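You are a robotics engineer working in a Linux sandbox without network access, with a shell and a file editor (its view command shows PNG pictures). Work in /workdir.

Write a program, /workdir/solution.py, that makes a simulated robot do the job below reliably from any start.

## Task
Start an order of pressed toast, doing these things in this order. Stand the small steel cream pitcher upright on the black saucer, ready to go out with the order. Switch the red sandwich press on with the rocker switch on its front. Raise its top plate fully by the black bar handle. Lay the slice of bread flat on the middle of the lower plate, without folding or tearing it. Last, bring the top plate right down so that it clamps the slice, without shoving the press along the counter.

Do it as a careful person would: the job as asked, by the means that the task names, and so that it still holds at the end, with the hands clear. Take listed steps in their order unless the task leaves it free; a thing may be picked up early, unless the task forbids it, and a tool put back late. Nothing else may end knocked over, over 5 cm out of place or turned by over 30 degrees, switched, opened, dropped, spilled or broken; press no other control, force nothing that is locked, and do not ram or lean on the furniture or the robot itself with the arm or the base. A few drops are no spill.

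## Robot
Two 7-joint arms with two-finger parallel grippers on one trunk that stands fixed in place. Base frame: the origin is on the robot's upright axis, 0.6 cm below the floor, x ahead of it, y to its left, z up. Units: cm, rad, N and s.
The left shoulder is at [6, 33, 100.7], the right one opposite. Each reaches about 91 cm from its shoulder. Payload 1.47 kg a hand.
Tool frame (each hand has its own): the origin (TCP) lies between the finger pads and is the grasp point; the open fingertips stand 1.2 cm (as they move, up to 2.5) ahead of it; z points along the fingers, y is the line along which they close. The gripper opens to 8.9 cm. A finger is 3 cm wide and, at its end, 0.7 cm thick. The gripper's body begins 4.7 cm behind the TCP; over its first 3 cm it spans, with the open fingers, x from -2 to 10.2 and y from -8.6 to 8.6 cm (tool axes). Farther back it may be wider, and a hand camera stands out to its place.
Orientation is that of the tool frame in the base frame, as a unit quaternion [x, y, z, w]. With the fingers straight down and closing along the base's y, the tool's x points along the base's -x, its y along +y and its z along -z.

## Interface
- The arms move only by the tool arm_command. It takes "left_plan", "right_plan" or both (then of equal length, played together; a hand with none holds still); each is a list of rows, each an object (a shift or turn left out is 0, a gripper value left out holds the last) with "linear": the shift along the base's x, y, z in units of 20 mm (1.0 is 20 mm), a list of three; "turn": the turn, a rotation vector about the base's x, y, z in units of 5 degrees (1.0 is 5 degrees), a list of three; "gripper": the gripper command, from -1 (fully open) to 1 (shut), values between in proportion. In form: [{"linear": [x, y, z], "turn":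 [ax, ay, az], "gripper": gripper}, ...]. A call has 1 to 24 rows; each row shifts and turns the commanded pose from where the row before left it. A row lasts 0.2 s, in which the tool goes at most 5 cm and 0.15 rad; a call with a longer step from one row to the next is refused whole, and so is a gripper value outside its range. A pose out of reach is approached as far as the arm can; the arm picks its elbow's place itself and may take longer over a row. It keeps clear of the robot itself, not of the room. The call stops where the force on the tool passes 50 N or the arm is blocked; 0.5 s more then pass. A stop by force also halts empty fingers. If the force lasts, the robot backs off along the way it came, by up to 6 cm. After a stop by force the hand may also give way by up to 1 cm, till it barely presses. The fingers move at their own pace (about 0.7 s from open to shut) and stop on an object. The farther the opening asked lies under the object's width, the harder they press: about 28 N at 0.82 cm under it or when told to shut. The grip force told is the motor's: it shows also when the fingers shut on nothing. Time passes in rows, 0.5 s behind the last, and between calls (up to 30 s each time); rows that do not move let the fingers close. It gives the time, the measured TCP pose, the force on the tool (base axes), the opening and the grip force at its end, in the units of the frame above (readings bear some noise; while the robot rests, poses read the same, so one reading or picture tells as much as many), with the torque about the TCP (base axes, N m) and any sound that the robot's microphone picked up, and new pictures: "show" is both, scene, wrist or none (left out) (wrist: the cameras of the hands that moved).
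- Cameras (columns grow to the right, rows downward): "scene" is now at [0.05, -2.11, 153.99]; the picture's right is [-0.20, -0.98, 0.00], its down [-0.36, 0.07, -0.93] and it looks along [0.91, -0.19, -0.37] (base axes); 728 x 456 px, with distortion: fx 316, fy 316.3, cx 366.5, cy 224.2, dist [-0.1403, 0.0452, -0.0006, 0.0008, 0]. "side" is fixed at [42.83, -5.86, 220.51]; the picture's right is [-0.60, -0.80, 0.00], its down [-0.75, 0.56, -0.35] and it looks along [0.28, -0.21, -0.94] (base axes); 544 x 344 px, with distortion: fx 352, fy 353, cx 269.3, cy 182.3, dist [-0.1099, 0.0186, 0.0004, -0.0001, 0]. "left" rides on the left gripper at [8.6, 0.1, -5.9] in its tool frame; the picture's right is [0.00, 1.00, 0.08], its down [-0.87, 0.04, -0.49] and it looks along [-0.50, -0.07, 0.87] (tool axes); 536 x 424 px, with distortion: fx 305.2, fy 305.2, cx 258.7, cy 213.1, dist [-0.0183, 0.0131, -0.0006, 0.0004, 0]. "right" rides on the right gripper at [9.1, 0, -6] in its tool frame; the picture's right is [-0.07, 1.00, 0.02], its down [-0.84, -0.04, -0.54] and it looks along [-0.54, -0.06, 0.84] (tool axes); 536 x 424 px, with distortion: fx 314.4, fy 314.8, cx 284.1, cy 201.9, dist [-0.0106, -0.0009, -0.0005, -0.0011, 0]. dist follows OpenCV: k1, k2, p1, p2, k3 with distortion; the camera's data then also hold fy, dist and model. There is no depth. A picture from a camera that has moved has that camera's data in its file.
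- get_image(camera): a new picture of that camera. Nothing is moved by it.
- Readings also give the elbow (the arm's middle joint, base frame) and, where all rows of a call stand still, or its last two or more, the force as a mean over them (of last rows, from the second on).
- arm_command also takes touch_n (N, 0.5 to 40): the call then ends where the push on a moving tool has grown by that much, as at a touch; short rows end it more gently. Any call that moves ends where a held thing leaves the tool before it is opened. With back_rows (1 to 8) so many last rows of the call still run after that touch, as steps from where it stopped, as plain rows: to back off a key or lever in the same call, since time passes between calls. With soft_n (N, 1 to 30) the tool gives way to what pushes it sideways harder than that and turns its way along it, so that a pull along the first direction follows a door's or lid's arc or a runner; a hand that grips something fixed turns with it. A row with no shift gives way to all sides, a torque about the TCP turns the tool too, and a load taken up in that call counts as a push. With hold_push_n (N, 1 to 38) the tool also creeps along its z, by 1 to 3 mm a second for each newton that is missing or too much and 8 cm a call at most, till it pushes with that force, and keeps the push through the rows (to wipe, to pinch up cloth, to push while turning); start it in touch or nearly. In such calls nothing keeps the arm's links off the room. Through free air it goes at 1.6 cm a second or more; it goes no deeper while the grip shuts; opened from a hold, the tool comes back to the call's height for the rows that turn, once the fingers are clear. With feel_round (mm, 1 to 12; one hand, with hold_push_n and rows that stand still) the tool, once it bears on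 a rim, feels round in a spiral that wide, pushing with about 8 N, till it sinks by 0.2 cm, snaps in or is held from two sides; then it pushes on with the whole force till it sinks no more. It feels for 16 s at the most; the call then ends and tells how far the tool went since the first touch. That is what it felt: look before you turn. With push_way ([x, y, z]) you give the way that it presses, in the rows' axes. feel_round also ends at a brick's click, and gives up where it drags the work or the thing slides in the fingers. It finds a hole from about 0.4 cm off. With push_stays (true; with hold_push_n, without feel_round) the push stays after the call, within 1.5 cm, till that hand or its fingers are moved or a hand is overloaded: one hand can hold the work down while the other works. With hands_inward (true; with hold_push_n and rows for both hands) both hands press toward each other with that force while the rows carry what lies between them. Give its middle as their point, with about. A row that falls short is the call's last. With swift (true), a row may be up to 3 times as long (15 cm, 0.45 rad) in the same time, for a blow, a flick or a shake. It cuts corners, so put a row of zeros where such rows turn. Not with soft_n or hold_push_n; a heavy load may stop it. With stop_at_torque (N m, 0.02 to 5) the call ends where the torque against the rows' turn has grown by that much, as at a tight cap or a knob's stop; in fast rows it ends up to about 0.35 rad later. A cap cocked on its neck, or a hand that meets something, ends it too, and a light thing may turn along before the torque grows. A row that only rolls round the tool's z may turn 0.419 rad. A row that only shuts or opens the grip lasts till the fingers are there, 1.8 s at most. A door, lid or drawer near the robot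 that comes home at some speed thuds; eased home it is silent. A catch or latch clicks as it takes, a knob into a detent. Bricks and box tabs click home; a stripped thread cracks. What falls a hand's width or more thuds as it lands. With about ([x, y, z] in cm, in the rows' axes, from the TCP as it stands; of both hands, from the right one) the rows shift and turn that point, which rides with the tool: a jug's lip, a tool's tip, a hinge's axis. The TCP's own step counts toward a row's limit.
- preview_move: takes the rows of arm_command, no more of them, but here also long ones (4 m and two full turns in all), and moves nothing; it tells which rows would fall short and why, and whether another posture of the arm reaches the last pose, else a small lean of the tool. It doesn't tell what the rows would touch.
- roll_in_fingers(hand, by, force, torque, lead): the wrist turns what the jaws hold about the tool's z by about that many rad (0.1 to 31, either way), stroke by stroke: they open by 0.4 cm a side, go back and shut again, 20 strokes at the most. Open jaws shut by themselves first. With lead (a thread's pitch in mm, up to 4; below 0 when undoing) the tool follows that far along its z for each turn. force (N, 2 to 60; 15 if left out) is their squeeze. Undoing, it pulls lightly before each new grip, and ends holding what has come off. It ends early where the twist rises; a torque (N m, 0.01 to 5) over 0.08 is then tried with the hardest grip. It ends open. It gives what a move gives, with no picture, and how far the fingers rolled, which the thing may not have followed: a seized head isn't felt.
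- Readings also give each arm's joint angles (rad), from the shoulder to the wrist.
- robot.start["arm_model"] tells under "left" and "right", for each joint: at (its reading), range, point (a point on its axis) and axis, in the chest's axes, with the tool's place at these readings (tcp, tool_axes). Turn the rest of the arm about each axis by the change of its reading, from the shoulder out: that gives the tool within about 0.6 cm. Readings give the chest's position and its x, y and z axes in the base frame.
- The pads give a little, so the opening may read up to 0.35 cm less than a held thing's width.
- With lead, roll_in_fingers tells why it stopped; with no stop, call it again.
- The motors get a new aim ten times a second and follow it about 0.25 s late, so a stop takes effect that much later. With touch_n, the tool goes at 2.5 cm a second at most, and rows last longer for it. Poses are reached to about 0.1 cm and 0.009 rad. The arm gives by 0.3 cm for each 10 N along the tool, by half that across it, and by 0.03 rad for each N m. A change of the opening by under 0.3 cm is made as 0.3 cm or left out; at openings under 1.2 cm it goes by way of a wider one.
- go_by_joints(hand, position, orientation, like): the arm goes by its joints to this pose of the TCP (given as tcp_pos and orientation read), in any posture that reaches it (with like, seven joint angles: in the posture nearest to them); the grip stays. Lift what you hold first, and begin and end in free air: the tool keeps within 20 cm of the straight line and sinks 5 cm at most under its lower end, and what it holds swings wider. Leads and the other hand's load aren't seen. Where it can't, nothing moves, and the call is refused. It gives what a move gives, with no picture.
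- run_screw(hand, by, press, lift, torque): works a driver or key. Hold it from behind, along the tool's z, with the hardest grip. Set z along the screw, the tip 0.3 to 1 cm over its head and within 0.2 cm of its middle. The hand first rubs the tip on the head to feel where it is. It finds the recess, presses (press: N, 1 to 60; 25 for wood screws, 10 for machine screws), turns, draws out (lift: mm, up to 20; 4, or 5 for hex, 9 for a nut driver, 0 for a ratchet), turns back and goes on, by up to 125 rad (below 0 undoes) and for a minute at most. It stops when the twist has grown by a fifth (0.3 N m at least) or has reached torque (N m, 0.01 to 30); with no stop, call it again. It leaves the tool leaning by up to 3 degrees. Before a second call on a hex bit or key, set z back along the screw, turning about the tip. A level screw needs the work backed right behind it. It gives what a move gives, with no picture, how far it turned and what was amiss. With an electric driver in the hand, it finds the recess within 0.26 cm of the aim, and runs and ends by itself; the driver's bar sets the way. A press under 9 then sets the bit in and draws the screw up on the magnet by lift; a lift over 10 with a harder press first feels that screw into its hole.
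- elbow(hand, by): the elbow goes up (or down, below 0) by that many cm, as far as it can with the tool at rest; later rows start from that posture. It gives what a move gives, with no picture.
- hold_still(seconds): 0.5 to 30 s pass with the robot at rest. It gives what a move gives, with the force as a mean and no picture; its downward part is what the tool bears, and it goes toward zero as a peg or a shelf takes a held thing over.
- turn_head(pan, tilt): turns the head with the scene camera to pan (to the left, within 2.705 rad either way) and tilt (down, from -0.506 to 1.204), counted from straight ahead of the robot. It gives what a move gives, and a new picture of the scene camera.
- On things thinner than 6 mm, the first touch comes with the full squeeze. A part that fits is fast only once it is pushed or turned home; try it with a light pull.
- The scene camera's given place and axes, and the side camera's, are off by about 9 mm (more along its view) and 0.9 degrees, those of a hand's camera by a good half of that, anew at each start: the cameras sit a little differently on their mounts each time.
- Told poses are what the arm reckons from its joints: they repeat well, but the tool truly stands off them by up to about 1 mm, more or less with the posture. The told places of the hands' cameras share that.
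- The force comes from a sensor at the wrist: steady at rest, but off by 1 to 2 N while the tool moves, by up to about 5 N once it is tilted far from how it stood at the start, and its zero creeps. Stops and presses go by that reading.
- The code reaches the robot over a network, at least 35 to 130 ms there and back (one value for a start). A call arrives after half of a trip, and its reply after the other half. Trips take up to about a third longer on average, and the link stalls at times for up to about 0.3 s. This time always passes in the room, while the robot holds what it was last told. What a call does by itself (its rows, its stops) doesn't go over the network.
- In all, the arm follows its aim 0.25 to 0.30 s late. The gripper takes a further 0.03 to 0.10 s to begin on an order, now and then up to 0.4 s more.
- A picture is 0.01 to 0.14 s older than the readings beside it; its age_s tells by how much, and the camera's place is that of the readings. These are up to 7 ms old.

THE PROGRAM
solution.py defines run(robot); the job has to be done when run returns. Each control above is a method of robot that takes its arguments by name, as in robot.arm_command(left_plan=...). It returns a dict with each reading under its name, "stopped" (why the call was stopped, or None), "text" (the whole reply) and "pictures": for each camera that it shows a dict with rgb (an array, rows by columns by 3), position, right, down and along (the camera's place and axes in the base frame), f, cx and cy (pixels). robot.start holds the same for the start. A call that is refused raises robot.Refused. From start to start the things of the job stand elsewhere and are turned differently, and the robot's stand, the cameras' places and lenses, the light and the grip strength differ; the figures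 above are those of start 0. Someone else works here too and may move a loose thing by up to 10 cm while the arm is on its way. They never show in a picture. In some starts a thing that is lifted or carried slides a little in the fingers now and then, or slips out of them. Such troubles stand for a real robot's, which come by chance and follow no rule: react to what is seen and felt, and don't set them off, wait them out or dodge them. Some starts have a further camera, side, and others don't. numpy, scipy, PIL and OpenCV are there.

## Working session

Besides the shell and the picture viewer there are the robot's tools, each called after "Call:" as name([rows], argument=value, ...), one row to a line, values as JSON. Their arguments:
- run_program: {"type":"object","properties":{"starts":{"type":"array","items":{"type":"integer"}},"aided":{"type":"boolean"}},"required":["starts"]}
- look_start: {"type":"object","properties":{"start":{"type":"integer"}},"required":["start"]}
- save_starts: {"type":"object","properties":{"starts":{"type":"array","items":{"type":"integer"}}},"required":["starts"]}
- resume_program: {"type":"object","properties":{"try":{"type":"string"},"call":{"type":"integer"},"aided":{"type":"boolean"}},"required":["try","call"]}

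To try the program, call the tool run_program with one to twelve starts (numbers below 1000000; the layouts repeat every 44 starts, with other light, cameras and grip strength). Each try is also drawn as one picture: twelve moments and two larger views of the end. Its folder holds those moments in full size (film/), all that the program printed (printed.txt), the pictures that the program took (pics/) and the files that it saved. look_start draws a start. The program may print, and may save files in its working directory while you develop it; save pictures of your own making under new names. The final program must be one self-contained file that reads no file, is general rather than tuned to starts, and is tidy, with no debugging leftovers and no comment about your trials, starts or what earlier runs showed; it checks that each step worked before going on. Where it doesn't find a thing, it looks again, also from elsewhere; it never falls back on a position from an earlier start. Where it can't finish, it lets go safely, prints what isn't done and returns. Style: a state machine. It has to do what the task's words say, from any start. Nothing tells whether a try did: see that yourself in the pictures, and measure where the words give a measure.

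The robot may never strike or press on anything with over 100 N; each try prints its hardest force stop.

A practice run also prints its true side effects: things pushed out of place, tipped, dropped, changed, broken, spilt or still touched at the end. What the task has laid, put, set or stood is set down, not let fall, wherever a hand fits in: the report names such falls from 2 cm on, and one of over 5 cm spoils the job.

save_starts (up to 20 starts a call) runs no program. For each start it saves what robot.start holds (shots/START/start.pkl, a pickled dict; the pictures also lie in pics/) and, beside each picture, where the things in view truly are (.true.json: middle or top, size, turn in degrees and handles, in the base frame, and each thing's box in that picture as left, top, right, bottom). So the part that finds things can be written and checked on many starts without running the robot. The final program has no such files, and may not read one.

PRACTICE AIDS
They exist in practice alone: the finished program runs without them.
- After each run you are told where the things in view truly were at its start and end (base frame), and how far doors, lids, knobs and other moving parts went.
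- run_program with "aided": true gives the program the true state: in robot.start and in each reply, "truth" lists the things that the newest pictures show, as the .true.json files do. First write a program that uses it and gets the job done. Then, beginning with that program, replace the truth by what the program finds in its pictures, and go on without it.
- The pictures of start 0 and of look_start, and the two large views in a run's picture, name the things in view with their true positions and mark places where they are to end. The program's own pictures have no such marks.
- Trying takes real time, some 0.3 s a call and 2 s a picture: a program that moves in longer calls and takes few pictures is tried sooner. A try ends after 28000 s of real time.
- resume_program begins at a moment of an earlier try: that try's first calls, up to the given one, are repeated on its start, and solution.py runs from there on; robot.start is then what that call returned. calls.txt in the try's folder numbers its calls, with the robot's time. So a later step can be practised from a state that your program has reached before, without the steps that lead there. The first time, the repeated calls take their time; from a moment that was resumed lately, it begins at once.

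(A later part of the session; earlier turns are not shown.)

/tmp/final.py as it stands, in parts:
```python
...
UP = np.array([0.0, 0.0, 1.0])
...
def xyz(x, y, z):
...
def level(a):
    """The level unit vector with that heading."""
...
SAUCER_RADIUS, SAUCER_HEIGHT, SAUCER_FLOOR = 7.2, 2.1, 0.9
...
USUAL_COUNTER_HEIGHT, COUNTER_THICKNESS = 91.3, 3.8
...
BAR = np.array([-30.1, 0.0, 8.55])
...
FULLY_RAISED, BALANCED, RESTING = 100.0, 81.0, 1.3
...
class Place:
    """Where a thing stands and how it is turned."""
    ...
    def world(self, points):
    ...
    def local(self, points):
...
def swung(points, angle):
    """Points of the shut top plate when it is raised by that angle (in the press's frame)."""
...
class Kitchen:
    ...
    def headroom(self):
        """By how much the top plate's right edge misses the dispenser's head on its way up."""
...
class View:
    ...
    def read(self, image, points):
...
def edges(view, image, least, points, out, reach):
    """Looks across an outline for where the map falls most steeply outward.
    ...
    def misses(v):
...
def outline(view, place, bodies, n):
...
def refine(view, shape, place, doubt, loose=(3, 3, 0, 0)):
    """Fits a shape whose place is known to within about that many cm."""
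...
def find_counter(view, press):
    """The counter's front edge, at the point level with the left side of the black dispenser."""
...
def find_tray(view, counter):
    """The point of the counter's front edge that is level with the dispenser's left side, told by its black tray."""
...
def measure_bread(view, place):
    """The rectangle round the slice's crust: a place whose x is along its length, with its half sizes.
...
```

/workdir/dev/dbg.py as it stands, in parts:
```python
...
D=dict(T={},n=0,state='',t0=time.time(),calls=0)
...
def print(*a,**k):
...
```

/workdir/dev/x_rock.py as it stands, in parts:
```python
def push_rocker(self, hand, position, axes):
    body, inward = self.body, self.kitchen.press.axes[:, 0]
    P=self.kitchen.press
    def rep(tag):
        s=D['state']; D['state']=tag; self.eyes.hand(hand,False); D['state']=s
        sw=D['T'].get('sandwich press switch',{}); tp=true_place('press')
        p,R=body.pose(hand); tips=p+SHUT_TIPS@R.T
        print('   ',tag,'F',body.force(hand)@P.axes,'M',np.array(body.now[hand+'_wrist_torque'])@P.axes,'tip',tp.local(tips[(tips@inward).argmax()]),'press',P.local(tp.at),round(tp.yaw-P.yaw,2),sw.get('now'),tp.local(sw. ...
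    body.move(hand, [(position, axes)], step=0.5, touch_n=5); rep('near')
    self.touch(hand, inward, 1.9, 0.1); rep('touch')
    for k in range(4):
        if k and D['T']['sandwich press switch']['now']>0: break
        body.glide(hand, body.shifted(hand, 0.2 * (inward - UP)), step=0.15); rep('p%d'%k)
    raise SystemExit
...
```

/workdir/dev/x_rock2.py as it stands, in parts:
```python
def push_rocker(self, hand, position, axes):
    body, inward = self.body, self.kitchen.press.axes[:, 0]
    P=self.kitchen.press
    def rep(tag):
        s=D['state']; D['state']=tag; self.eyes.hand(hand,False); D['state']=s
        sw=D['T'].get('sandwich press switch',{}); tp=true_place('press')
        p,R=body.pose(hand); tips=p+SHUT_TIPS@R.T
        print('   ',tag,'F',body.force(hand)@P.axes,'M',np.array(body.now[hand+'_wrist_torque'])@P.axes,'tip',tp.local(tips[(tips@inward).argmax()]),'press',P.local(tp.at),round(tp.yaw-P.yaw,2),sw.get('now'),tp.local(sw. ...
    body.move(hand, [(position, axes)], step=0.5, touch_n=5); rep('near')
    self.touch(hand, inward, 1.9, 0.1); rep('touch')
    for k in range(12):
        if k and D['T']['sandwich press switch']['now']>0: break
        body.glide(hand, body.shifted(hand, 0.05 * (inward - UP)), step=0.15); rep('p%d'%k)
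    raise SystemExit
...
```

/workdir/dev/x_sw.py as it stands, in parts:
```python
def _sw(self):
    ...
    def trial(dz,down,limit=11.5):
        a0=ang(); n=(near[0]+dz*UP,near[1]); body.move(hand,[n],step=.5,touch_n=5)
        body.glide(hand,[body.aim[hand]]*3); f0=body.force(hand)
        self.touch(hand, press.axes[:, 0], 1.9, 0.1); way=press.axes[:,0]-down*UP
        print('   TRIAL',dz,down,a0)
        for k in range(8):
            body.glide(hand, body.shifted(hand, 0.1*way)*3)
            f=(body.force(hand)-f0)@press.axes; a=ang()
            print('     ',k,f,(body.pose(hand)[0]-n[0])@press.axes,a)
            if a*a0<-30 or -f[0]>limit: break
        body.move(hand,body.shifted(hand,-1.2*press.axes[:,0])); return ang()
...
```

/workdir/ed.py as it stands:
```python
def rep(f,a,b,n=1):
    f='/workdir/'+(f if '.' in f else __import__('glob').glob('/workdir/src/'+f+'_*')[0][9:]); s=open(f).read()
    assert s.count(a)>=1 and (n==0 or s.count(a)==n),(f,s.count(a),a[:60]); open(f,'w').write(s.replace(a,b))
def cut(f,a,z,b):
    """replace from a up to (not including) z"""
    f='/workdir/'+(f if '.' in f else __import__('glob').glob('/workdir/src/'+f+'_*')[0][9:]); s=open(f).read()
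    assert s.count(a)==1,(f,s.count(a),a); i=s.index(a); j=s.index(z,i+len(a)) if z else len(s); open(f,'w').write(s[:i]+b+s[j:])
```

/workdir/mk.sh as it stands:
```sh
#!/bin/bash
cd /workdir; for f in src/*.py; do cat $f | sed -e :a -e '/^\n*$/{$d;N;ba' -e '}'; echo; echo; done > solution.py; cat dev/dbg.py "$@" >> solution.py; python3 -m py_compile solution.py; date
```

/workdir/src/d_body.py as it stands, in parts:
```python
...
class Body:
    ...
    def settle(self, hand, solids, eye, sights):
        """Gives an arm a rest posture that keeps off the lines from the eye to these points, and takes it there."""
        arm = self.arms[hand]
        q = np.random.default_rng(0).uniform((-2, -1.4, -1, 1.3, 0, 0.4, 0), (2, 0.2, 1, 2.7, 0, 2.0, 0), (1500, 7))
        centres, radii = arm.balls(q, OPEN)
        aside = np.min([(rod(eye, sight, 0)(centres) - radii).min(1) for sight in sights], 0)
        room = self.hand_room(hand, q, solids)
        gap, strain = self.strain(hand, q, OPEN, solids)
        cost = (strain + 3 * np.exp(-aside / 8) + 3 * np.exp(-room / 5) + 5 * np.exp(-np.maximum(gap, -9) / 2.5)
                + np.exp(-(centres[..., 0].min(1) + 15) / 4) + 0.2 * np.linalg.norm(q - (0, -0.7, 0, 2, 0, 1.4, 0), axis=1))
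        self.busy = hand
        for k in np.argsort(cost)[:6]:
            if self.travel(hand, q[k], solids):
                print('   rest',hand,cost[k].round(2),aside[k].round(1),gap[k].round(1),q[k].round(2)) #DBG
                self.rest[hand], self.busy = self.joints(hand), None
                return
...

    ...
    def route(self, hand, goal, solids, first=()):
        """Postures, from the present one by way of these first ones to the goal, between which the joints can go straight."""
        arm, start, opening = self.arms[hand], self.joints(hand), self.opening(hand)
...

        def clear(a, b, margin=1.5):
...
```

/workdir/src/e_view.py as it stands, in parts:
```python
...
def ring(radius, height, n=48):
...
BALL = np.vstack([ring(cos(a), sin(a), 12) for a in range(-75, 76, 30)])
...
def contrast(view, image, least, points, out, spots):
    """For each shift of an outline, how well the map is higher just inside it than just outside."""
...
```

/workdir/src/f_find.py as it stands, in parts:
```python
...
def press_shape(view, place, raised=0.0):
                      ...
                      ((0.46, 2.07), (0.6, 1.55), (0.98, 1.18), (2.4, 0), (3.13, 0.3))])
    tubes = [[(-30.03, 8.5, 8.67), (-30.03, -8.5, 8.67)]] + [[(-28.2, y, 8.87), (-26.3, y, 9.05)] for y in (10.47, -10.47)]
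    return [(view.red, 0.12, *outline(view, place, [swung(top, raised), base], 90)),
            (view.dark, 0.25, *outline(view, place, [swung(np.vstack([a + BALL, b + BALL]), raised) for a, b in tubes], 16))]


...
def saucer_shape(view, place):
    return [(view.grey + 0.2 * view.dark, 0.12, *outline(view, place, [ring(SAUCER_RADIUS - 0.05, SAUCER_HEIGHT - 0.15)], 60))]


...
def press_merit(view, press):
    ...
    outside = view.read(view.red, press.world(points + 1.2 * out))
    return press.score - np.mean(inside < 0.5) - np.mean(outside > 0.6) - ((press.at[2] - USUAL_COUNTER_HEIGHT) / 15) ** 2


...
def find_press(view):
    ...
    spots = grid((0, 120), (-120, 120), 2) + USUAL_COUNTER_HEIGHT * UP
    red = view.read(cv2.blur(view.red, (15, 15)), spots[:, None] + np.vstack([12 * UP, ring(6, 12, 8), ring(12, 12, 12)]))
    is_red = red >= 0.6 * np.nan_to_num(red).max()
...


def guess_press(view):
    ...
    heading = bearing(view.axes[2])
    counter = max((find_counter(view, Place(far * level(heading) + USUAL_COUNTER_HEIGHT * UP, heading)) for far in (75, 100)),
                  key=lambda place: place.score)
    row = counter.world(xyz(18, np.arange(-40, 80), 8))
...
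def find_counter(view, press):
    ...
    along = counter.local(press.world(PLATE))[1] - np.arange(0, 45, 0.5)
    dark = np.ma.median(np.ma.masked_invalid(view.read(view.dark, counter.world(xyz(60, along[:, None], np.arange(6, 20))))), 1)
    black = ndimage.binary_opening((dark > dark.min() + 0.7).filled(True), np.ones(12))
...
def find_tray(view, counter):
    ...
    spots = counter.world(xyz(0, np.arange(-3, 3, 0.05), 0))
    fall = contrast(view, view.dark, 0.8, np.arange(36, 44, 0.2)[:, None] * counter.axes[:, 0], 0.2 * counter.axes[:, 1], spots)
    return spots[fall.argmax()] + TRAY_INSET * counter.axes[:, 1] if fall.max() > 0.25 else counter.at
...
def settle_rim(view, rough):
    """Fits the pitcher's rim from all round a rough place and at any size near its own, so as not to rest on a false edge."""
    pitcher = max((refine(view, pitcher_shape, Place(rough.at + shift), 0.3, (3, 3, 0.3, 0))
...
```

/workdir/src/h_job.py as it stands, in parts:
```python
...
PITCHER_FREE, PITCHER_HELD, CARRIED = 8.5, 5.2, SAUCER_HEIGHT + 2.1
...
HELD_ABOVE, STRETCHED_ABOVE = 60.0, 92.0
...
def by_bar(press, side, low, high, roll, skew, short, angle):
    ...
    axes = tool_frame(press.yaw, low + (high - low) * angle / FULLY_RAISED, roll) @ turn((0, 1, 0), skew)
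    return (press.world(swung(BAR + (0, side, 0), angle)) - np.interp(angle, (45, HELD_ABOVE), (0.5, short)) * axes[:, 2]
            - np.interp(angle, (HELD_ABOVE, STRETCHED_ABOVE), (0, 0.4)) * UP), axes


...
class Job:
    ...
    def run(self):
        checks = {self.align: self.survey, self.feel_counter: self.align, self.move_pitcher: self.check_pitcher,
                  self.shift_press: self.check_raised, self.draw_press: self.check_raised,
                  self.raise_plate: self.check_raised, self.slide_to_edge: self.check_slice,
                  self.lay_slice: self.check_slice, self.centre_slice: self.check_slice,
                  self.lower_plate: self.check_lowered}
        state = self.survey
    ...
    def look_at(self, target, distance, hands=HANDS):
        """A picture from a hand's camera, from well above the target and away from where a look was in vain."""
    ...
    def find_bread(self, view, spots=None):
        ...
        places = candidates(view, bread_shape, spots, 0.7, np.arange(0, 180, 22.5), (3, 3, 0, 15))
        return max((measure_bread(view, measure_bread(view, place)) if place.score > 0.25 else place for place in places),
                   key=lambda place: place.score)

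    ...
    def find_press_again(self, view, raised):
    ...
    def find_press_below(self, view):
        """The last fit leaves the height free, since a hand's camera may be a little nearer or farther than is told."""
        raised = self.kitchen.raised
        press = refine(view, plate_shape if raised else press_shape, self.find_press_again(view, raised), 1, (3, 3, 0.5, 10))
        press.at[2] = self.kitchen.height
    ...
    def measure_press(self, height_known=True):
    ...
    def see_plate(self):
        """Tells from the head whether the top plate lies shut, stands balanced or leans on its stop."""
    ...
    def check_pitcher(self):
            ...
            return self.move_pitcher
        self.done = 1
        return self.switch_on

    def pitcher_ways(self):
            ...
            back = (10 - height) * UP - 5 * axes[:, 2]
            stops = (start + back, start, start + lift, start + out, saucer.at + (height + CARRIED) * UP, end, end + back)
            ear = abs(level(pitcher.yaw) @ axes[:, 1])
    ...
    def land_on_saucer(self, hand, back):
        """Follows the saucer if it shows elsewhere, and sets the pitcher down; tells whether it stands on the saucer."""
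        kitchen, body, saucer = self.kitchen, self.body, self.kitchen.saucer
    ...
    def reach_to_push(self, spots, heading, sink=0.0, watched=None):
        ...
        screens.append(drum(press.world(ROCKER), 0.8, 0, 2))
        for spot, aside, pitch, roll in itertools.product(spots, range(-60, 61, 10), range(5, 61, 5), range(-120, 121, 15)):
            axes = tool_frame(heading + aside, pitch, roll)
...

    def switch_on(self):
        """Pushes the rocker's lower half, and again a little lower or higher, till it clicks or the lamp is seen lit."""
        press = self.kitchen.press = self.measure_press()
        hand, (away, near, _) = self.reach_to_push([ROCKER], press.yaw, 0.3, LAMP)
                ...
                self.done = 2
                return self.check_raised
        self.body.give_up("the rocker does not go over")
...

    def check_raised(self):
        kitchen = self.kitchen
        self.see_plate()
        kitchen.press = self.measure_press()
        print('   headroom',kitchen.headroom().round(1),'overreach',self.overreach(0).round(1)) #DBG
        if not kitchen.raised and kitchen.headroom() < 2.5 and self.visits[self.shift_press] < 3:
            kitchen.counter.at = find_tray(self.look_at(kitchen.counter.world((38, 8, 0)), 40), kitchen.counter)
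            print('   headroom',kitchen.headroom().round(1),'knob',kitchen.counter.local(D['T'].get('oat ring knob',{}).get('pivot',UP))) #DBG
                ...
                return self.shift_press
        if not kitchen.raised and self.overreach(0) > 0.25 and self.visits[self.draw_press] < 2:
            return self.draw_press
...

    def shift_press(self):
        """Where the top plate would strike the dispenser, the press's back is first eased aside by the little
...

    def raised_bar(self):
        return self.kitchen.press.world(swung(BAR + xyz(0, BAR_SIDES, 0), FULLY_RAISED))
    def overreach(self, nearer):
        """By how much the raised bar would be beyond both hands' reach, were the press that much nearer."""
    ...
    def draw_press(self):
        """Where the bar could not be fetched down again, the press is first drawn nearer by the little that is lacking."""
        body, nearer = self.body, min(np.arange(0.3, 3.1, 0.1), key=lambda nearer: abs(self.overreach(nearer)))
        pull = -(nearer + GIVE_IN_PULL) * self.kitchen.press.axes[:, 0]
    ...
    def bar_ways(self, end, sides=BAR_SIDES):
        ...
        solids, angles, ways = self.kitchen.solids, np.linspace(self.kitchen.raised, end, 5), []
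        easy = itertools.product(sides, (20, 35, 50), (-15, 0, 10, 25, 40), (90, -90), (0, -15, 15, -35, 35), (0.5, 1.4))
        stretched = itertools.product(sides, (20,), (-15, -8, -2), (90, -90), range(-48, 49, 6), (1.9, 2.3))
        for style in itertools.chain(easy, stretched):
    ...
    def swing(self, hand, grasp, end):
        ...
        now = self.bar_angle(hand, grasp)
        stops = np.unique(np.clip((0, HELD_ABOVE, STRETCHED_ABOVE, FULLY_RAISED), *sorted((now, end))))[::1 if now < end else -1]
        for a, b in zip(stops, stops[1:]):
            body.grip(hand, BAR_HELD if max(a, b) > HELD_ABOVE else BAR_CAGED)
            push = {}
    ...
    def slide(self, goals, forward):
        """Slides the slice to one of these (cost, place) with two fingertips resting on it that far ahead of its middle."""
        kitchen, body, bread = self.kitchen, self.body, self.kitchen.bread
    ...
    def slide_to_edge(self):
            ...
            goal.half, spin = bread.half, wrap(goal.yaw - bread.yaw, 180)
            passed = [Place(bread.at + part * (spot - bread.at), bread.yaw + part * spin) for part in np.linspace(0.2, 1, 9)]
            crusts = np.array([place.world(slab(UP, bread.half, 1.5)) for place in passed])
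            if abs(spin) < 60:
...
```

```bash
cd /workdir && tail -n +5 runs/058_start335/log.txt | tr -s ' ' | sed 's/M \[[^]]*\]//' | cut -c1-110
```

```text
 chose left 3.6 [(30, 20, -45)] [-1.39 -1.44 1.71 0.89 0.17 1.21 2.24]
 near F [-0.84 0.14 0.6 ]  tip [-26.38 -11.16 2.15] press [-0.22 0.24 0.05] 0.2 -7.0 [-25.24 -11.08 2.85]
 stopped: stopped in row 9 (left hand): TOUCH [array([-1.5, 1.4, 0.4])]
 touch F [-1.75 1.08 0.4 ]  tip [-25.68 -11.17 2.19] press [-0.22 0.24 0.05] 0.2 -6.8 [-25.24 -11.08 2.85]
 p0 F [-1.77 0.67 0.2 ]  tip [-25.68 -11.17 2.19] press [-0.22 0.24 0.05] 0.2 -6.8 [-25.24 -11.08 2.85]
 p1 F [-3.18 1.1 2.2 ]  tip [-25.65 -11.17 2.18] press [-0.22 0.24 0.05] 0.2 -6.6 [-25.24 -11.08 2.85]
 p2 F [-3.61 1.22 2.5 ]  tip [-25.64 -11.18 2.14] press [-0.22 0.24 0.05] 0.2 -6.5 [-25.24 -11.08 2.85]
 p3 F [-3.9 1.16 2.8 ]  tip [-25.64 -11.19 2.12] press [-0.22 0.24 0.05] 0.2 -6.4 [-25.24 -11.08 2.75]
 p4 F [-4.84 1.78 3.2 ]  tip [-25.58 -11.2 2.01] press [-0.22 0.24 0.05] 0.2 -6.1 [-25.24 -11.08 2.75]
 p5 F [-5.12 1.63 3.5 ]  tip [-25.58 -11.2 2.01] press [-0.22 0.24 0.05] 0.2 -6.1 [-25.24 -11.08 2.75]
 p6 F [-2.43 -0.08 1. ]  tip [-25.79 -11.23 1.72] press [-0.06 0.48 0.05] 0.79 -6.6 [-25.31 -11.01 2.85]
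 p7 F [-4. -0.39 0.3 ]  tip [-25.71 -11.24 1.77] press [-0.06 0.48 0.05] 0.79 -6.4 [-25.31 -11.01 2.85]
 p8 F [-4.02 -0.29 0.3 ]  tip [-25.71 -11.24 1.76] press [-0.06 0.48 0.05] 0.79 -6.4 [-25.31 -11.01 2.85]
 p9 F [-3.59 -0.41 1.2 ]  tip [-25.61 -11.26 1.75] press [-0.06 0.48 0.05] 0.79 -6.4 [-25.2 -11.09 2.85]
 p10 F [-4.49 0.02 1.1 ]  tip [-25.58 -11.26 1.75] press [-0.06 0.48 0.05] 0.79 -6.2 [-25.2 -11.09 2.85]
 p11 F [-4.18 -0.02 1.2 ]  tip [-25.69 -11.18 1.69] press [0.02 0.6 0.05] 1.17 -6.2 [-25.35 -11.04 2.85]
```

```bash
cd /workdir && for d in runs/04* runs/05[45]*; do a=$(grep "   ease" $d/log.txt 2>/dev/null| tail -1 | sed 's/.*\] \[/[/' | tr -s ' '); b=$(grep "   drawn" $d/log.txt 2>/dev/null| tail -1 | sed 's/.* \[/[/'| tr -s ' '); [ -n "$a$b" ] && echo "$(basename $d) ease $a drawn $b $(grep pushed $d/log.txt | tail -2 | sed 's/\] \[.*/]/' | tr -s ' \n' ' ')"; done; echo; for d in runs/04[6-9]* runs/05[45]*; do grep -B1 "heard: click" $d/log.txt | grep pushed | sed "s/^/$(basename $d)/" | tr -s ' '; done | sort -t'[' -k2 -n | head -24
```

```text
046_start159 ease [ 3.09 -13.46 2.1 ] drawn   pushed 0.2 [-4.14 1.82 1.7 ] pushed 0.4 [-0.96 -0.29 0.3 ] 
046_start189 ease [ 2.22 -14.07 1. ] drawn   pushed 0.2 [-6.04 0.28 3.8 ] pushed 0.4 [-7.59 0.31 3.4 ] 
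047_start138 ease [ 4.94 -11.91 -2.2 ] drawn   pushed 0.2 [-1.36 -0.43 0.4 ] pushed 0.4 [-3.13 -1.62 1.8 ] 
048_start182 ease [ 3.36 -11.84 1.2 ] drawn   pushed 0.2 [-1.91 0.08 -0.1 ] pushed 0.4 [-5.2 -0.95 1.3 ] 
048_start77 ease  drawn [10.8 2.1 0.4]  pushed 0.2 [-3.59 1.51 2.2 ] pushed 0.4 [-4. 0.71 2.5 ] 
048_start88 ease  drawn [12.7 -1. -4.4]  pushed 0.2 [-4.2 -0.3 3.9] pushed 0.4 [-9.6 -0.31 5. ] 
049_start182 ease [ 1.95 -11.71 0.4 ] drawn   pushed 0.2 [-4.26 0.59 2.3 ] pushed 0.4 [-4.94 -1.35 2.3 ] 
049_start236 ease  drawn [12. 3.4 -1.6]  pushed 0.2 [-5.35 -1.17 0.3 ] 
054_start236 ease  drawn [12.6 3.7 -6.7] 
054_start240 ease [ 4.71 -13.17 -0.8 ] drawn [12.8 0.4 -0.2]  pushed 0.2 [-3.33 -0.41 1.2 ] pushed 0.4 [-0.55 0.77 -1.2 ] 
055_start308 ease  drawn [11.3 0.4 -5.4]  pushed 0.2 [-1.3 -0.11 0.1 ] 
055_start321 ease [ 1.77 -15.29 0.4 ] drawn   pushed 0.2 [-3.82 0.55 2.9 ] pushed 0.4 [-4.12 0.48 1.8 ] 
055_start335 ease [ 1.9 -13.47 0.6 ] drawn   pushed 0.4 [-7.98 0.65 4.2 ] pushed 0.6 [-13.73 -0.7 5.4 ] 

047_start75 pushed 0.6 [-18.95 -0.1 15. ] [1.43 0.03 0.01]
047_start119 pushed 0.6 [-16.33 0.33 16.6 ] [1.11 0.1 0.04]
048_start163 pushed 0.8 [-11.64 7.46 11. ] [ 1.28 -0.06 -0.2 ]
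047_start105 pushed 0.6 [-8.82 5.3 7.7 ] [ 0.92 0. -0.14]
047_start156 pushed 0.4 [-8.22 -1.33 7.3 ] [ 1.06 -0.05 -0.07]
055_start335 pushed 0.4 [-7.98 0.65 4.2 ] [ 2.06 -0.04 -0.13]
049_start238 pushed 0.2 [-6.55 0.03 4.5 ] [ 1.22 0.03 -0.06]
046_start189 pushed 0.2 [-6.04 0.28 3.8 ] [ 1.25 0.03 -0.02]
046_start119 pushed 0.6 [-5.92 -3.73 5.8 ] [ 0.74 -0.05 -0.51]
049_start225 pushed 0.2 [-5.39 -0.86 2.3 ] [ 1.13 -0.03 -0.06]
054_start242 pushed 0.2 [-5.38 0.66 2.7 ] [ 0.96 -0.08 -0.08]
055_start336 pushed 0.2 [-5.26 -1.39 2.8 ] [ 1.09 -0.06 -0.07]
046_start139 pushed 0.2 [-4.95 0.2 3.2 ] [ 1.27 -0.04 -0.06]
047_start112 pushed 0.2 [-4.77 0.54 3.2 ] [ 0.95 -0.13 0.01]
054_start279 pushed 0.2 [-4.68 1.12 3.2 ] [ 0.67 0.08 -0.08]
055_start338 pushed 0.2 [-4.54 1.35 4.2 ] [ 0.91 0.05 -0.06]
049_start234 pushed 0.2 [-4.51 1.29 3.3 ] [ 0.83 0.05 -0.1 ]
046_start112 pushed 0.2 [-4.4 0.28 3. ] [ 1.02 -0.05 -0.03]
049_start182 pushed 0.2 [-4.26 0.59 2.3 ] [1.54 0.04 0.01]
048_start88 pushed 0.2 [-4.2 -0.3 3.9] [ 0.7 -0.04 -0.02]
046_start159 pushed 0.2 [-4.14 1.82 1.7 ] [ 1.27 -0. -0. ]
055_start310 pushed 0.2 [-3.96 0.45 3.2 ] [ 0.92 -0.06 0.04]
048_start149 pushed 0.4 [-3.95 -0.8 1.4 ] [ 0.93 -0.12 -0.29]
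049_start223 pushed 0.2 [-3.89 -0.3 3.2 ] [ 0.79 0.04 -0.03]
```

```bash
cd /workdir && python3 - <<'E'
s=open('dev/x_rock.py').read()
s=s.replace("range(4):","range(8):").replace("0.2 * (inward - UP)), step=0.15","0.1 * (inward - UP)), step=0.15").replace("    P=self.kitchen.press\n","    P=self.kitchen.press; position=position+.25*UP\n")
open('dev/x_rock2.py','w').write(s)
E
./mk.sh dev/x_rock2.py
```

```text
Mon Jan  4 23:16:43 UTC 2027
```

Call:
resume_program(try="055_start335", call=36, aided=true)

```text
start 335: the program ran to its end; ended at 112 s after 32 calls; force stops 0; side effects: none; picture: runs/059_start335/film.png
truly, at the start (base frame, cm): cream pitcher middle [80.1, 5.5, 95.5], turned 97.0 degrees; saucer middle [70.2, 25.6, 92.1], turned 150.0 degrees; sandwich press switch middle [56.6, -26.0, 94.0], turned to -7.0 degrees (shut -7.0, open 7.0); sandwich press plate middle [69.8, -17.4, 100.4], turned to -0.0 degrees (shut 0.0, open 100.0); slice of bread middle [59.8, 8.1, 91.7]; sugar pourer middle [31.4, -62.2, 141.0], turned -177.0 degrees; sugar pourer middle [22.9, -61.7, 141.0], turned 141.0 degrees; sugar pourer middle [40.3, -63.0, 141.0], turned -158.0 degrees; grape bin lid middle [34.3, -70.4, 117.6], turned to -0.0 degrees (shut 0.0, open 85.0); sugar pourer middle [13.8, -61.0, 141.0], turned 170.0 degrees; berry bin lid middle [23.1, -69.6, 117.6], turned to -0.0 degrees (shut 0.0, open 85.0); sugar pourer lid middle [22.9, -61.6, 146.9], turned to -0.0 degrees (shut 0.0, open 100.0); bowl middle [55.4, -44.9, 93.4], turned 160.0 degrees; sugar pourer lid middle [13.8, -61.0, 146.9], turned to -0.0 degrees (shut 0.0, open 100.0); sugar pourer middle [5.4, -60.3, 141.0], turned 172.0 degrees; sugar pourer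 middle [31.0, -71.7, 141.0], turned -175.0 degrees
truly, at the end (base frame, cm): cream pitcher middle [66.9, 35.1, 96.4], turned 97.0 degrees; saucer middle [67.0, 34.0, 92.1], turned 151.0 degrees; sandwich press switch middle [57.1, -26.2, 94.0], turned to -7.0 degrees (shut -7.0, open 7.0); sandwich press plate middle [70.2, -17.2, 100.4], turned to -0.0 degrees (shut 0.0, open 100.0); slice of bread middle [59.8, 8.1, 91.7]; bowl middle [55.4, -44.9, 93.4], turned 160.0 degrees; sandwich press middle [72.5, -17.7, 94.5], turned -100.0 degrees; cereal drawer middle [64.6, -49.3, 75.7], slid to 0.0 (shut 0.0, open 34.0); oat ring knob middle [79.1, -43.8, 117.6], turned to 0.0 degrees (shut 0.0, open 300.0)
truly, parts that move: sandwich press switch turns from -7 (shut) to 7 (open) degrees: -7 at the start, -7 to -6.1 on the way, -7 at the end; sandwich press plate turns from 0 (shut) to 100 (open) degrees: -0 at the start, -0 to -0 on the way, -0 at the end; grape bin lid turns from 0 (shut) to 85 (open) degrees: -0 at the start, -0 to -0 on the way, -0 at the end; berry bin lid turns from 0 (shut) to 85 (open) degrees: -0 at the start, -0 to -0 on the way, -0 at the end; sugar pourer lid turns from 0 (shut) to 100 (open) degrees: -0 at the start, -0 to -0 on the way, -0 at the end; sugar pourer lid turns from 0 (shut) to 100 (open) degrees: -0 at the start, -0 to -0 on the way, -0 at the end; oat ring knob turns from 0 (shut) to 300 (open) degrees: 0 at the start, 0 to 0 on the way, 0 at the end; corn flake knob turns from 0 (shut) to 300 (open) degrees: 0 at the start, 0 to 0 on the way, 0 at the end
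```

```bash
cd /workdir && tail -n +5 runs/059_start335/log.txt | tr -s ' ' | cut -c1-140
```

```text
 chose right 3.73 [(50, 20, -30)] [-0.15 0.17 -0.43 2.65 -1.36 -1.2 -0.16]
 fingers right [-0.19 0.03 0.7 ] 0.77
 near F [-0.71 0.47 -0.5 ] M [ 0.01 -0.06 -0.15] tip [-26.43 -11.2 2.38] press [-0.22 0.23 0.05] 0.18 -7.0 [-25.24 -11.08 2.85]
 stopped: stopped in row 12 (right hand): TOUCH [array([-1.9, 0.9, -0.6])]
 touch F [-2.04 0.51 -0.6 ] M [ 0.05 -0.08 -0.16] tip [-25.66 -11.23 2.34] press [-0.22 0.23 0.05] 0.18 -6.8 [-25.24 -11.08 2.85]
 p0 F [-3.71 0.18 1.2 ] M [ 0.06 -0.1 -0.2 ] tip [-25.62 -11.22 2.32] press [-0.22 0.23 0.05] 0.18 -6.6 [-25.24 -11.08 2.85]
 p1 F [-5.45 -0.27 2.5 ] M [-0. -0.03 -0.18] tip [-25.57 -11.23 2.21] press [-0.22 0.23 0.05] 0.18 -6.3 [-25.24 -11.08 2.75]
 p2 F [-4.47 -0.08 2.3 ] M [ 0.03 -0.05 -0.14] tip [-25.63 -11.17 2.17] press [-0.14 0.34 0.05] 0.59 -6.2 [-25.3 -10.99 2.75]
 p3 F [-5.71 -0.53 2.8 ] M [ 0.02 -0.03 -0.13] tip [-25.68 -11.2 2.07] press [-0.08 0.56 0.05] 0.97 -6.1 [-25.23 -11.01 2.85]
 p4 F [-4.82 -0.35 2.2 ] M [ 0.03 -0.05 -0.16] tip [-25.66 -11.14 2.01] press [0.01 0.58 0.05] 1.15 -6.1 [-25.25 -11.02 2.85]
 p5 F [-2.96 0.53 -0.3 ] M [ 0.04 -0.06 -0.15] tip [-25.71 -11.16 1.76] press [0.09 0.7 0.05] 1.37 -6.6 [-25.28 -11.02 2.85]
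 p6 F [-5. 0.02 1. ] M [ 0.01 -0.03 -0.17] tip [-25.58 -11.16 1.67] press [0.09 0.7 0.05] 1.34 -6.2 [-25.27 -11.04 2.85]
 p7 F [-4.16 0.9 0.2 ] M [ 0.05 -0.05 -0.12] tip [-25.66 -11.09 1.6 ] press [0.17 0.82 0.05] 1.75 -6.3 [-25.32 -11.06 2.85]
```

```bash
cd /workdir && export OMP_NUM_THREADS=1 OPENBLAS_NUM_THREADS=1; rm -rf src_v3; cp -r src src_v3; python3 - <<'E'
from ed import *
rep('h','''                  self.shift_press: self.check_raised, self.draw_press: self.check_raised,
                  self.raise_plate: self.check_raised, self.slide_to_edge: self.check_slice,
                  self.lay_slice: self.check_slice, self.centre_slice: self.check_slice,
                  self.lower_plate: self.check_lowered}''','''                  self.shift_press: self.check_press, self.switch_on: self.check_press,
                  self.draw_press: self.check_raised, self.raise_plate: self.check_raised,
                  self.slide_to_edge: self.check_slice, self.lay_slice: self.check_slice,
                  self.centre_slice: self.check_slice, self.lower_plate: self.check_lowered}''')
rep('h','''        self.done = 1
        return self.switch_on''','''        self.done = 1
        return self.check_press''')
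s=open('src/h_job.py').read()
i=s.index('    def shift_press(self):'); j=s.index('    def raised_bar(self):')
shift=s[i:j].replace('return self.check_raised','return self.check_press')
s=s[:i]+s[j:]
new='''    def check_press(self):
        """Measures the press from above; its top plate needs room to rise past the dispenser."""
        kitchen = self.kitchen
        kitchen.press = self.measure_press()
        print('   headroom',kitchen.headroom().round(1),'overreach',self.overreach(0).round(1)) #DBG
        if kitchen.headroom() < 2.5 and self.visits[self.shift_press] < 3:
            kitchen.counter.at = find_tray(self.look_at(kitchen.counter.world((38, 8, 0)), 40), kitchen.counter)
            print('   headroom',kitchen.headroom().round(1),'knob',kitchen.counter.local(D['T'].get('oat ring knob',{}).get('pivot',UP))) #DBG
            if kitchen.headroom() < 0.1:
                return self.shift_press
        return self.switch_on

'''
i=s.index('    def switch_on(self):'); s=s[:i]+new+shift+s[i:]
open('src/h_job.py','w').write(s)
rep('h','''        """Pushes the rocker's lower half, and again a little lower or higher, till it clicks or the lamp is seen lit."""
        press = self.kitchen.press = self.measure_press()''','''        """Pushes the rocker's lower half, and again a little lower or higher, till it clicks or the lamp is lit."""
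        press = self.kitchen.press''')
cut('h','''    def check_raised(self):''','''        if not kitchen.raised and self.overreach(0) > 0.25''','''    def check_raised(self):
        """Looks at the top plate, which has to lean on its stop with the bar still within reach."""
        kitchen = self.kitchen
        self.see_plate()
        kitchen.press = self.measure_press()
        print('   headroom',kitchen.headroom().round(1),'overreach',self.overreach(0).round(1)) #DBG
''')
# long lines
rep('d','''        cost = (strain + 3 * np.exp(-aside / 8) + 3 * np.exp(-room / 5) + 5 * np.exp(-np.maximum(gap, -9) / 2.5)
                + np.exp(-(centres[..., 0].min(1) + 15) / 4) + 0.2 * np.linalg.norm(q - (0, -0.7, 0, 2, 0, 1.4, 0), axis=1))''',
'''        cost = (strain + 3 * np.exp(-aside / 8) + 3 * np.exp(-room / 5) + 5 * np.exp(-np.maximum(gap, -9) / 2.5)
                + np.exp(-(centres[..., 0].min(1) + 15) / 4)
                + 0.2 * np.linalg.norm(q - (0, -0.7, 0, 2, 0, 1.4, 0), axis=1))''')
rep('d','"""Postures, from the present one by way of these first ones to the goal, between which the joints can go straight."""','"""Postures, from the present one over these first ones to the goal, with straight ways clear between them."""')
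rep('f','''    tubes = [[(-30.03, 8.5, 8.67), (-30.03, -8.5, 8.67)]] + [[(-28.2, y, 8.87), (-26.3, y, 9.05)] for y in (10.47, -10.47)]
''','''    stays = [[(-28.2, y, 8.87), (-26.3, y, 9.05)] for y in (10.47, -10.47)]
    tubes = [np.vstack([a + BALL, b + BALL]) for a, b in [[(-30.03, 8.5, 8.67), (-30.03, -8.5, 8.67)], *stays]]
''')
rep('f','[swung(np.vstack([a + BALL, b + BALL]), raised) for a, b in tubes]','[swung(tube, raised) for tube in tubes]')
rep('f','''    return [(view.grey + 0.2 * view.dark, 0.12, *outline(view, place, [ring(SAUCER_RADIUS - 0.05, SAUCER_HEIGHT - 0.15)], 60))]''','''    rim = outline(view, place, [ring(SAUCER_RADIUS - 0.05, SAUCER_HEIGHT - 0.15)], 60)
    return [(view.grey + 0.2 * view.dark, 0.12, *rim)]''')
rep('f','''    return press.score - np.mean(inside < 0.5) - np.mean(outside > 0.6) - ((press.at[2] - USUAL_COUNTER_HEIGHT) / 15) ** 2''','''    odd_height = ((press.at[2] - USUAL_COUNTER_HEIGHT) / 15) ** 2
    return press.score - np.mean(inside < 0.5) - np.mean(outside > 0.6) - odd_height''')
rep('f','''    red = view.read(cv2.blur(view.red, (15, 15)), spots[:, None] + np.vstack([12 * UP, ring(6, 12, 8), ring(12, 12, 12)]))''','''    top = np.vstack([12 * UP, ring(6, 12, 8), ring(12, 12, 12)])
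    red = view.read(cv2.blur(view.red, (15, 15)), spots[:, None] + top)''')
rep('f','''    counter = max((find_counter(view, Place(far * level(heading) + USUAL_COUNTER_HEIGHT * UP, heading)) for far in (75, 100)),
                  key=lambda place: place.score)''','''    ahead = [Place(far * level(heading) + USUAL_COUNTER_HEIGHT * UP, heading) for far in (75, 100)]
    counter = max((find_counter(view, place) for place in ahead), key=lambda place: place.score)''')
rep('f','''    dark = np.ma.median(np.ma.masked_invalid(view.read(view.dark, counter.world(xyz(60, along[:, None], np.arange(6, 20))))), 1)''','''    wall = counter.world(xyz(60, along[:, None], np.arange(6, 20)))
    dark = np.ma.median(np.ma.masked_invalid(view.read(view.dark, wall)), 1)''')
rep('f','''    fall = contrast(view, view.dark, 0.8, np.arange(36, 44, 0.2)[:, None] * counter.axes[:, 0], 0.2 * counter.axes[:, 1], spots)''','''    side = np.arange(36, 44, 0.2)[:, None] * counter.axes[:, 0]
    fall = contrast(view, view.dark, 0.8, side, 0.2 * counter.axes[:, 1], spots)''')
rep('f','"""Fits the pitcher\'s rim from all round a rough place and at any size near its own, so as not to rest on a false edge."""','"""Fits the pitcher\'s rim from all round a rough place, its size left free, so as not to rest on a false edge."""')
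rep('h','''    return (press.world(swung(BAR + (0, side, 0), angle)) - np.interp(angle, (45, HELD_ABOVE), (0.5, short)) * axes[:, 2]
''','''    return (press.world(swung(BAR + (0, side, 0), angle))
            - np.interp(angle, (45, HELD_ABOVE), (0.5, short)) * axes[:, 2]
''')
rep('h','''        return max((measure_bread(view, measure_bread(view, place)) if place.score > 0.25 else place for place in places),
                   key=lambda place: place.score)''','''        return max((measure_bread(view, measure_bread(view, place)) if place.score > 0.25 else place
                    for place in places), key=lambda place: place.score)''')
rep('h','''        raised = self.kitchen.raised
        press = refine(view, plate_shape if raised else press_shape, self.find_press_again(view, raised), 1, (3, 3, 0.5, 10))''','''        shape = plate_shape if self.kitchen.raised else press_shape
        press = refine(view, shape, self.find_press_again(view, self.kitchen.raised), 1, (3, 3, 0.5, 10))''')
rep('h','''            stops = (start + back, start, start + lift, start + out, saucer.at + (height + CARRIED) * UP, end, end + back)''','''            over = saucer.at + (height + CARRIED) * UP
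            stops = (start + back, start, start + lift, start + out, over, end, end + back)''')
rep('h','and sets the pitcher down; tells whether it stands on the saucer."""','and sets the pitcher down; tells whether it landed on it."""')
rep('h','''        for spot, aside, pitch, roll in itertools.product(spots, range(-60, 61, 10), range(5, 61, 5), range(-120, 121, 15)):''','''        styles = itertools.product(spots, range(-60, 61, 10), range(5, 61, 5), range(-120, 121, 15))
        for spot, aside, pitch, roll in styles:''')
rep('h','the press is first drawn nearer by the little that is lacking."""\n        body, nearer','the press is first drawn nearer by what is lacking."""\n        body, nearer')
rep('h','''(90, -90), (0, -15, 15, -35, 35), (0.5, 1.4))''','''(90, -90),
                                 (0, -15, 15, -35, 35), (0.5, 1.4))''')
rep('h','''        stops = np.unique(np.clip((0, HELD_ABOVE, STRETCHED_ABOVE, FULLY_RAISED), *sorted((now, end))))[::1 if now < end else -1]
        for a, b in zip(stops, stops[1:]):''','''        stops = np.unique(np.clip((0, HELD_ABOVE, STRETCHED_ABOVE, FULLY_RAISED), *sorted((now, end))))
        stops = stops if now < end else stops[::-1]
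        for a, b in zip(stops, stops[1:]):''')
rep('h','with two fingertips resting on it that far ahead of its middle."""','with two fingertips on it, that far ahead of its middle."""')
rep('h','''bread.yaw + part * spin) for part in np.linspace(0.2, 1, 9)]''','''bread.yaw + part * spin)
                      for part in np.linspace(0.2, 1, 9)]''')
E
cat src/e_view.py
```

```text
# ---------------------------------------------------------------- pictures

class View:
    """One picture, with its camera's place and the maps in which things are looked for."""

    def __init__(self, picture):
        self.at = np.array(picture["position"], float)
        self.axes = np.array([picture["right"], picture["down"], picture["along"]], float)
        self.focal = np.array([picture["f"], picture.get("fy", picture["f"])])
        self.centre = np.array([picture["cx"], picture["cy"]])
        self.distortion = picture.get("dist", np.zeros(5))
        self.rgb = np.asarray(picture["rgb"], np.float32)
        red, green, blue = np.log(cv2.GaussianBlur(self.rgb, (0, 0), 0.6) + 12).transpose(2, 0, 1)
        self.dark, self.pale, self.red, self.grey = -red, blue, red - green, blue - red
        self.crumb = self.pale - 2 * self.red
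        self.shown = np.ones(red.shape, np.float32)

    def pixels(self, points):
        seen = (points - self.at) @ self.axes.T
        x, y = np.moveaxis(np.clip(seen[..., :2] / np.maximum(seen[..., 2:], 0.01), -9, 9), -1, 0)
        k1, k2, p1, p2, k3 = self.distortion
        r2 = np.minimum(x * x + y * y, 2.5)
        radial = np.maximum(1 + k1 * r2 + k2 * r2 ** 2 + k3 * r2 ** 3, 0.7)
        return self.centre + self.focal * np.stack([x * radial + 2 * p1 * x * y + p2 * (r2 + 2 * x * x),
                                                    y * radial + 2 * p2 * x * y + p1 * (r2 + 2 * y * y)], -1)

    def sample(self, image, pixels):
        """The map's values at these pixels: NaN outside the picture and where the robot is in the way."""
        where = np.moveaxis(pixels[..., ::-1], -1, 0)
        return ndimage.map_coordinates(np.where(self.shown > 0, image, np.nan), where, order=1, cval=np.nan)

    def read(self, image, points):
        return self.sample(image, self.pixels(points))

    def hide(self, centres, radii):
        """Marks what these balls cover."""
        for centre, radius in zip(centres, radii):
            if (centre - self.at) @ self.axes[2] > radius + 1:
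                hull = cv2.convexHull(self.pixels(centre + radius * BALL).astype(np.int32))
                cv2.fillConvexPoly(self.shown, hull, 0)

    def covered(self, points):
        return ndimage.map_coordinates(self.shown, self.pixels(points).T[::-1], order=0, cval=1) == 0

    def silhouette(self, bodies, n):
        """Points along the common outline of convex bodies (given by their corners), and the ways outward."""
        hulls = [body[cv2.convexHull(self.pixels(body).astype(np.float32), returnPoints=False)[:, 0]] for body in bodies]
        sides = [unit(np.cross(np.roll(hull, -1, 0) - self.at, hull - self.at)) for hull in hulls]
        points, out = [], []
        for hull, side in zip(hulls, sides):
            loop = np.vstack([hull, hull[:1]])
            run = np.r_[0, np.cumsum(np.linalg.norm(np.diff(unit(loop - self.at), axis=0), axis=1))]
            stops = (np.arange(n) + 0.5) / n * run[-1]
            points.append(np.column_stack([np.interp(stops, run, column) for column in loop.T]))
            out.append(side[np.searchsorted(run, stops) - 1])
        points, out = np.vstack(points), np.vstack(out)
        free = np.all([((points - self.at) @ side.T).max(1) > -1e-3 for side in sides], 0)
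        return points[free], out[free]


def ring(radius, height, n=48):
    return radius * level(np.arange(n) * 360 / n) + height * UP


def slab(middle, half, corner, n=32):
    """The corners of a level rectangle with round corners."""
    out = level((np.arange(n) + 0.5) * 360 / n)
    return middle + np.sign(out) * (np.r_[half, 0] - corner) + corner * out


BALL = np.vstack([ring(cos(a), sin(a), 12) for a in range(-75, 76, 30)])


def edges(view, image, least, points, out, reach):
    """Looks across an outline for where the map falls most steeply outward.

    Gives those pixels, the outward directions and the fall over the least one (NaN where it is hidden)."""
    pixels = view.pixels(points)
    along = unit(view.pixels(points + 0.05 * unit(np.cross(points - view.at, out))) - pixels)
    out = along[:, ::-1] * [1, -1]
    steps = np.arange(-reach - 1, reach + 1.1, 0.25)
    profile = view.sample(image, pixels[:, None] + steps[:, None] * out[:, None])
    fall, steps = ndimage.uniform_filter1d(np.nan_to_num(profile[:, :-8] - profile[:, 8:]), 5, axis=1), steps[4:-4]
    fall = (np.abs(fall) if least < 0 else fall) / abs(least)
    best = (fall * (1 - 0.3 * (steps / (reach + 2)) ** 2)).argmax(1)
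    size = np.where(np.isnan(profile[:, profile.shape[1] // 2]), np.nan, fall[np.arange(len(best)), best])
    return pixels + steps[best, None] * out, out, size


def fit(view, guess, outlines, reaches, loose=(3, 3, 0, 0)):
    """Shifts and turns a place, as loosely as told for x, y, z and yaw, till its outlines lie on edges.

    An outline is (map, least fall, points, ways outward) in the place's frame; with a least fall
    below zero a rise does as well. The place that is given back bears a score: the share of the
    outlines that was found, where a hidden stretch counts as half missed."""
    prior = values = np.r_[guess.at, guess.yaw]
    stiffness = np.maximum(loose, 1e-4) ** -2.0
    points = np.vstack([outline[2] for outline in outlines])

    def misses(v):
        return ((view.pixels(Place(v[:3], v[3]).world(points)) - found) * out).sum(1)

    for reach in reaches:
        place = Place(values[:3], values[3])
        found, out, fall = map(np.concatenate, zip(*(edges(view, image, least, place.world(line), ways @ place.axes.T, reach)
                                                     for image, least, line, ways in outlines)))
        trust = np.clip(2 * np.nan_to_num(fall) - 1, 0, 1)
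        for _ in range(3):
            miss = misses(values)
            J = np.column_stack([(misses(values + step) - miss) / 0.01 for step in 0.01 * np.eye(4)])
            weighted = J.T * trust / (1 + (miss / (0.5 * reach)) ** 2) ** 2 / 4
            values = values - np.linalg.solve(weighted @ J + np.diag(stiffness),
                                              weighted @ miss + stiffness * (values - prior))
    place = Place(values[:3], values[3])
    place.score = (trust * np.exp(-(misses(values) / (0.6 * reach)) ** 2)).sum() / (len(fall) - np.isnan(fall).sum() / 2)
    return place


def contrast(view, image, least, points, out, spots):
    """For each shift of an outline, how well the map is higher just inside it than just outside."""
    rise = view.read(image, spots[:, None] + (points - out)) - view.read(image, spots[:, None] + (points + out))
    rise = np.abs(rise) if least < 0 else rise
    return np.nansum(np.tanh(rise / abs(2 * least)), 1) / (rise.shape[1] - np.isnan(rise).sum(1) / 2)


def peaks(spots, scores, n, apart):
    """The indices of the best few spots that lie that far apart."""
    scores, best = scores.copy(), []
    while len(best) < n and np.isfinite(scores).any():
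        best.append(scores.argmax())
        scores[np.linalg.norm(spots - spots[best[-1]], axis=1) < apart] = -np.inf
    return best


def grid(xs, ys, step):
    return xyz(*np.meshgrid(np.arange(*xs, step), np.arange(*ys, step)), 0).reshape(-1, 3)


def finger_shift(view, pose, opening):
    """Where a hand's camera sees its own fingers, against where they are: the error of its told place."""
    pad = [((-0.01, 0.13), (1.18, 0.25), (1.39, 0.34), (1.48, 0.55), (1.48, 3.6))]
    parts = pad + [((0.13, 0.62), (1.6, 0.4), (1.6, 3.8)), ((0.62, 1.29), (0.84, 1.33), (0.84, 4.6))]
    tip = 0.125 + 0.95 * lead(opening)
    bodies = [pose[0] + [(0.15 + x * end, side * (opening / 2 + y), tip - back)
                         for y in part[0] for x, back in part[1:] for end in (1, -1)] @ pose[1].T
              for part in parts for side in (1, -1)]

    def free_edge(shift):
        points, out = view.silhouette([body + shift for body in bodies], 50)
        z = (points - shift - pose[0]) @ pose[1][:, 2]
        free = z > tip - 3.4
        return points[free] - shift, out[free]

    points, out = free_edge(0)
    spots = np.vstack([grid((-1.5, 1.5), (-1.5, 1.5), 0.12) + z * UP for z in np.arange(-1.6, 1.7, 0.4)]) @ view.axes
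    place = Place(spots[contrast(view, view.dark, 0.2, points, 0.12 * out, spots).argmax()])
    for reaches in ((5, 4), (3, 2.5)):
        place = fit(view, place, [(view.dark, 0.2, *free_edge(place.at))], reaches, (1, 1, 1, 0))
    return place
```

```bash
cd /workdir && export OMP_NUM_THREADS=1 OPENBLAS_NUM_THREADS=1; python3 - <<'E'
from ed import *
rep('e','returnPoints=False)[:, 0]] for body in bodies]','returnPoints=False)[:, 0]]\n                 for body in bodies]')
rep('e','''        found, out, fall = map(np.concatenate, zip(*(edges(view, image, least, place.world(line), ways @ place.axes.T, reach)
                                                     for image, least, line, ways in outlines)))''','''        parts = [edges(view, image, least, place.world(line), ways @ place.axes.T, reach)
                 for image, least, line, ways in outlines]
        found, out, fall = map(np.concatenate, zip(*parts))''')
rep('e','''    place.score = (trust * np.exp(-(misses(values) / (0.6 * reach)) ** 2)).sum() / (len(fall) - np.isnan(fall).sum() / 2)''','''    hits = trust * np.exp(-(misses(values) / (0.6 * reach)) ** 2)
    place.score = hits.sum() / (len(fall) - np.isnan(fall).sum() / 2)''')
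E
grep -n '.\{121,\}' src/*.py | grep -v '#DBG' | cut -c1-170; python3 t42.py | head -9; ./mk.sh
```

```text
85
[[ 0.15  0.59  0.24 10.24  0.05  0.5 ]
 [ 0.17  0.63  0.26 11.35  0.09  0.59]
 [ 0.26  0.67  0.31 12.96  0.2   0.69]
 [ 0.59  0.73  0.41 23.29  0.49  0.76]
 [ 0.98  0.77  0.54 30.05  0.89  0.84]
 [ 2.82  0.79  0.57 43.42  3.11  0.87]
 [ 3.29  0.8   0.6  47.24  3.69  0.91]]
046:119/v02_align_scene [ 3.29  0.77  0.5  17.21  3.69  0.52]
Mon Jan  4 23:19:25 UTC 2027
```

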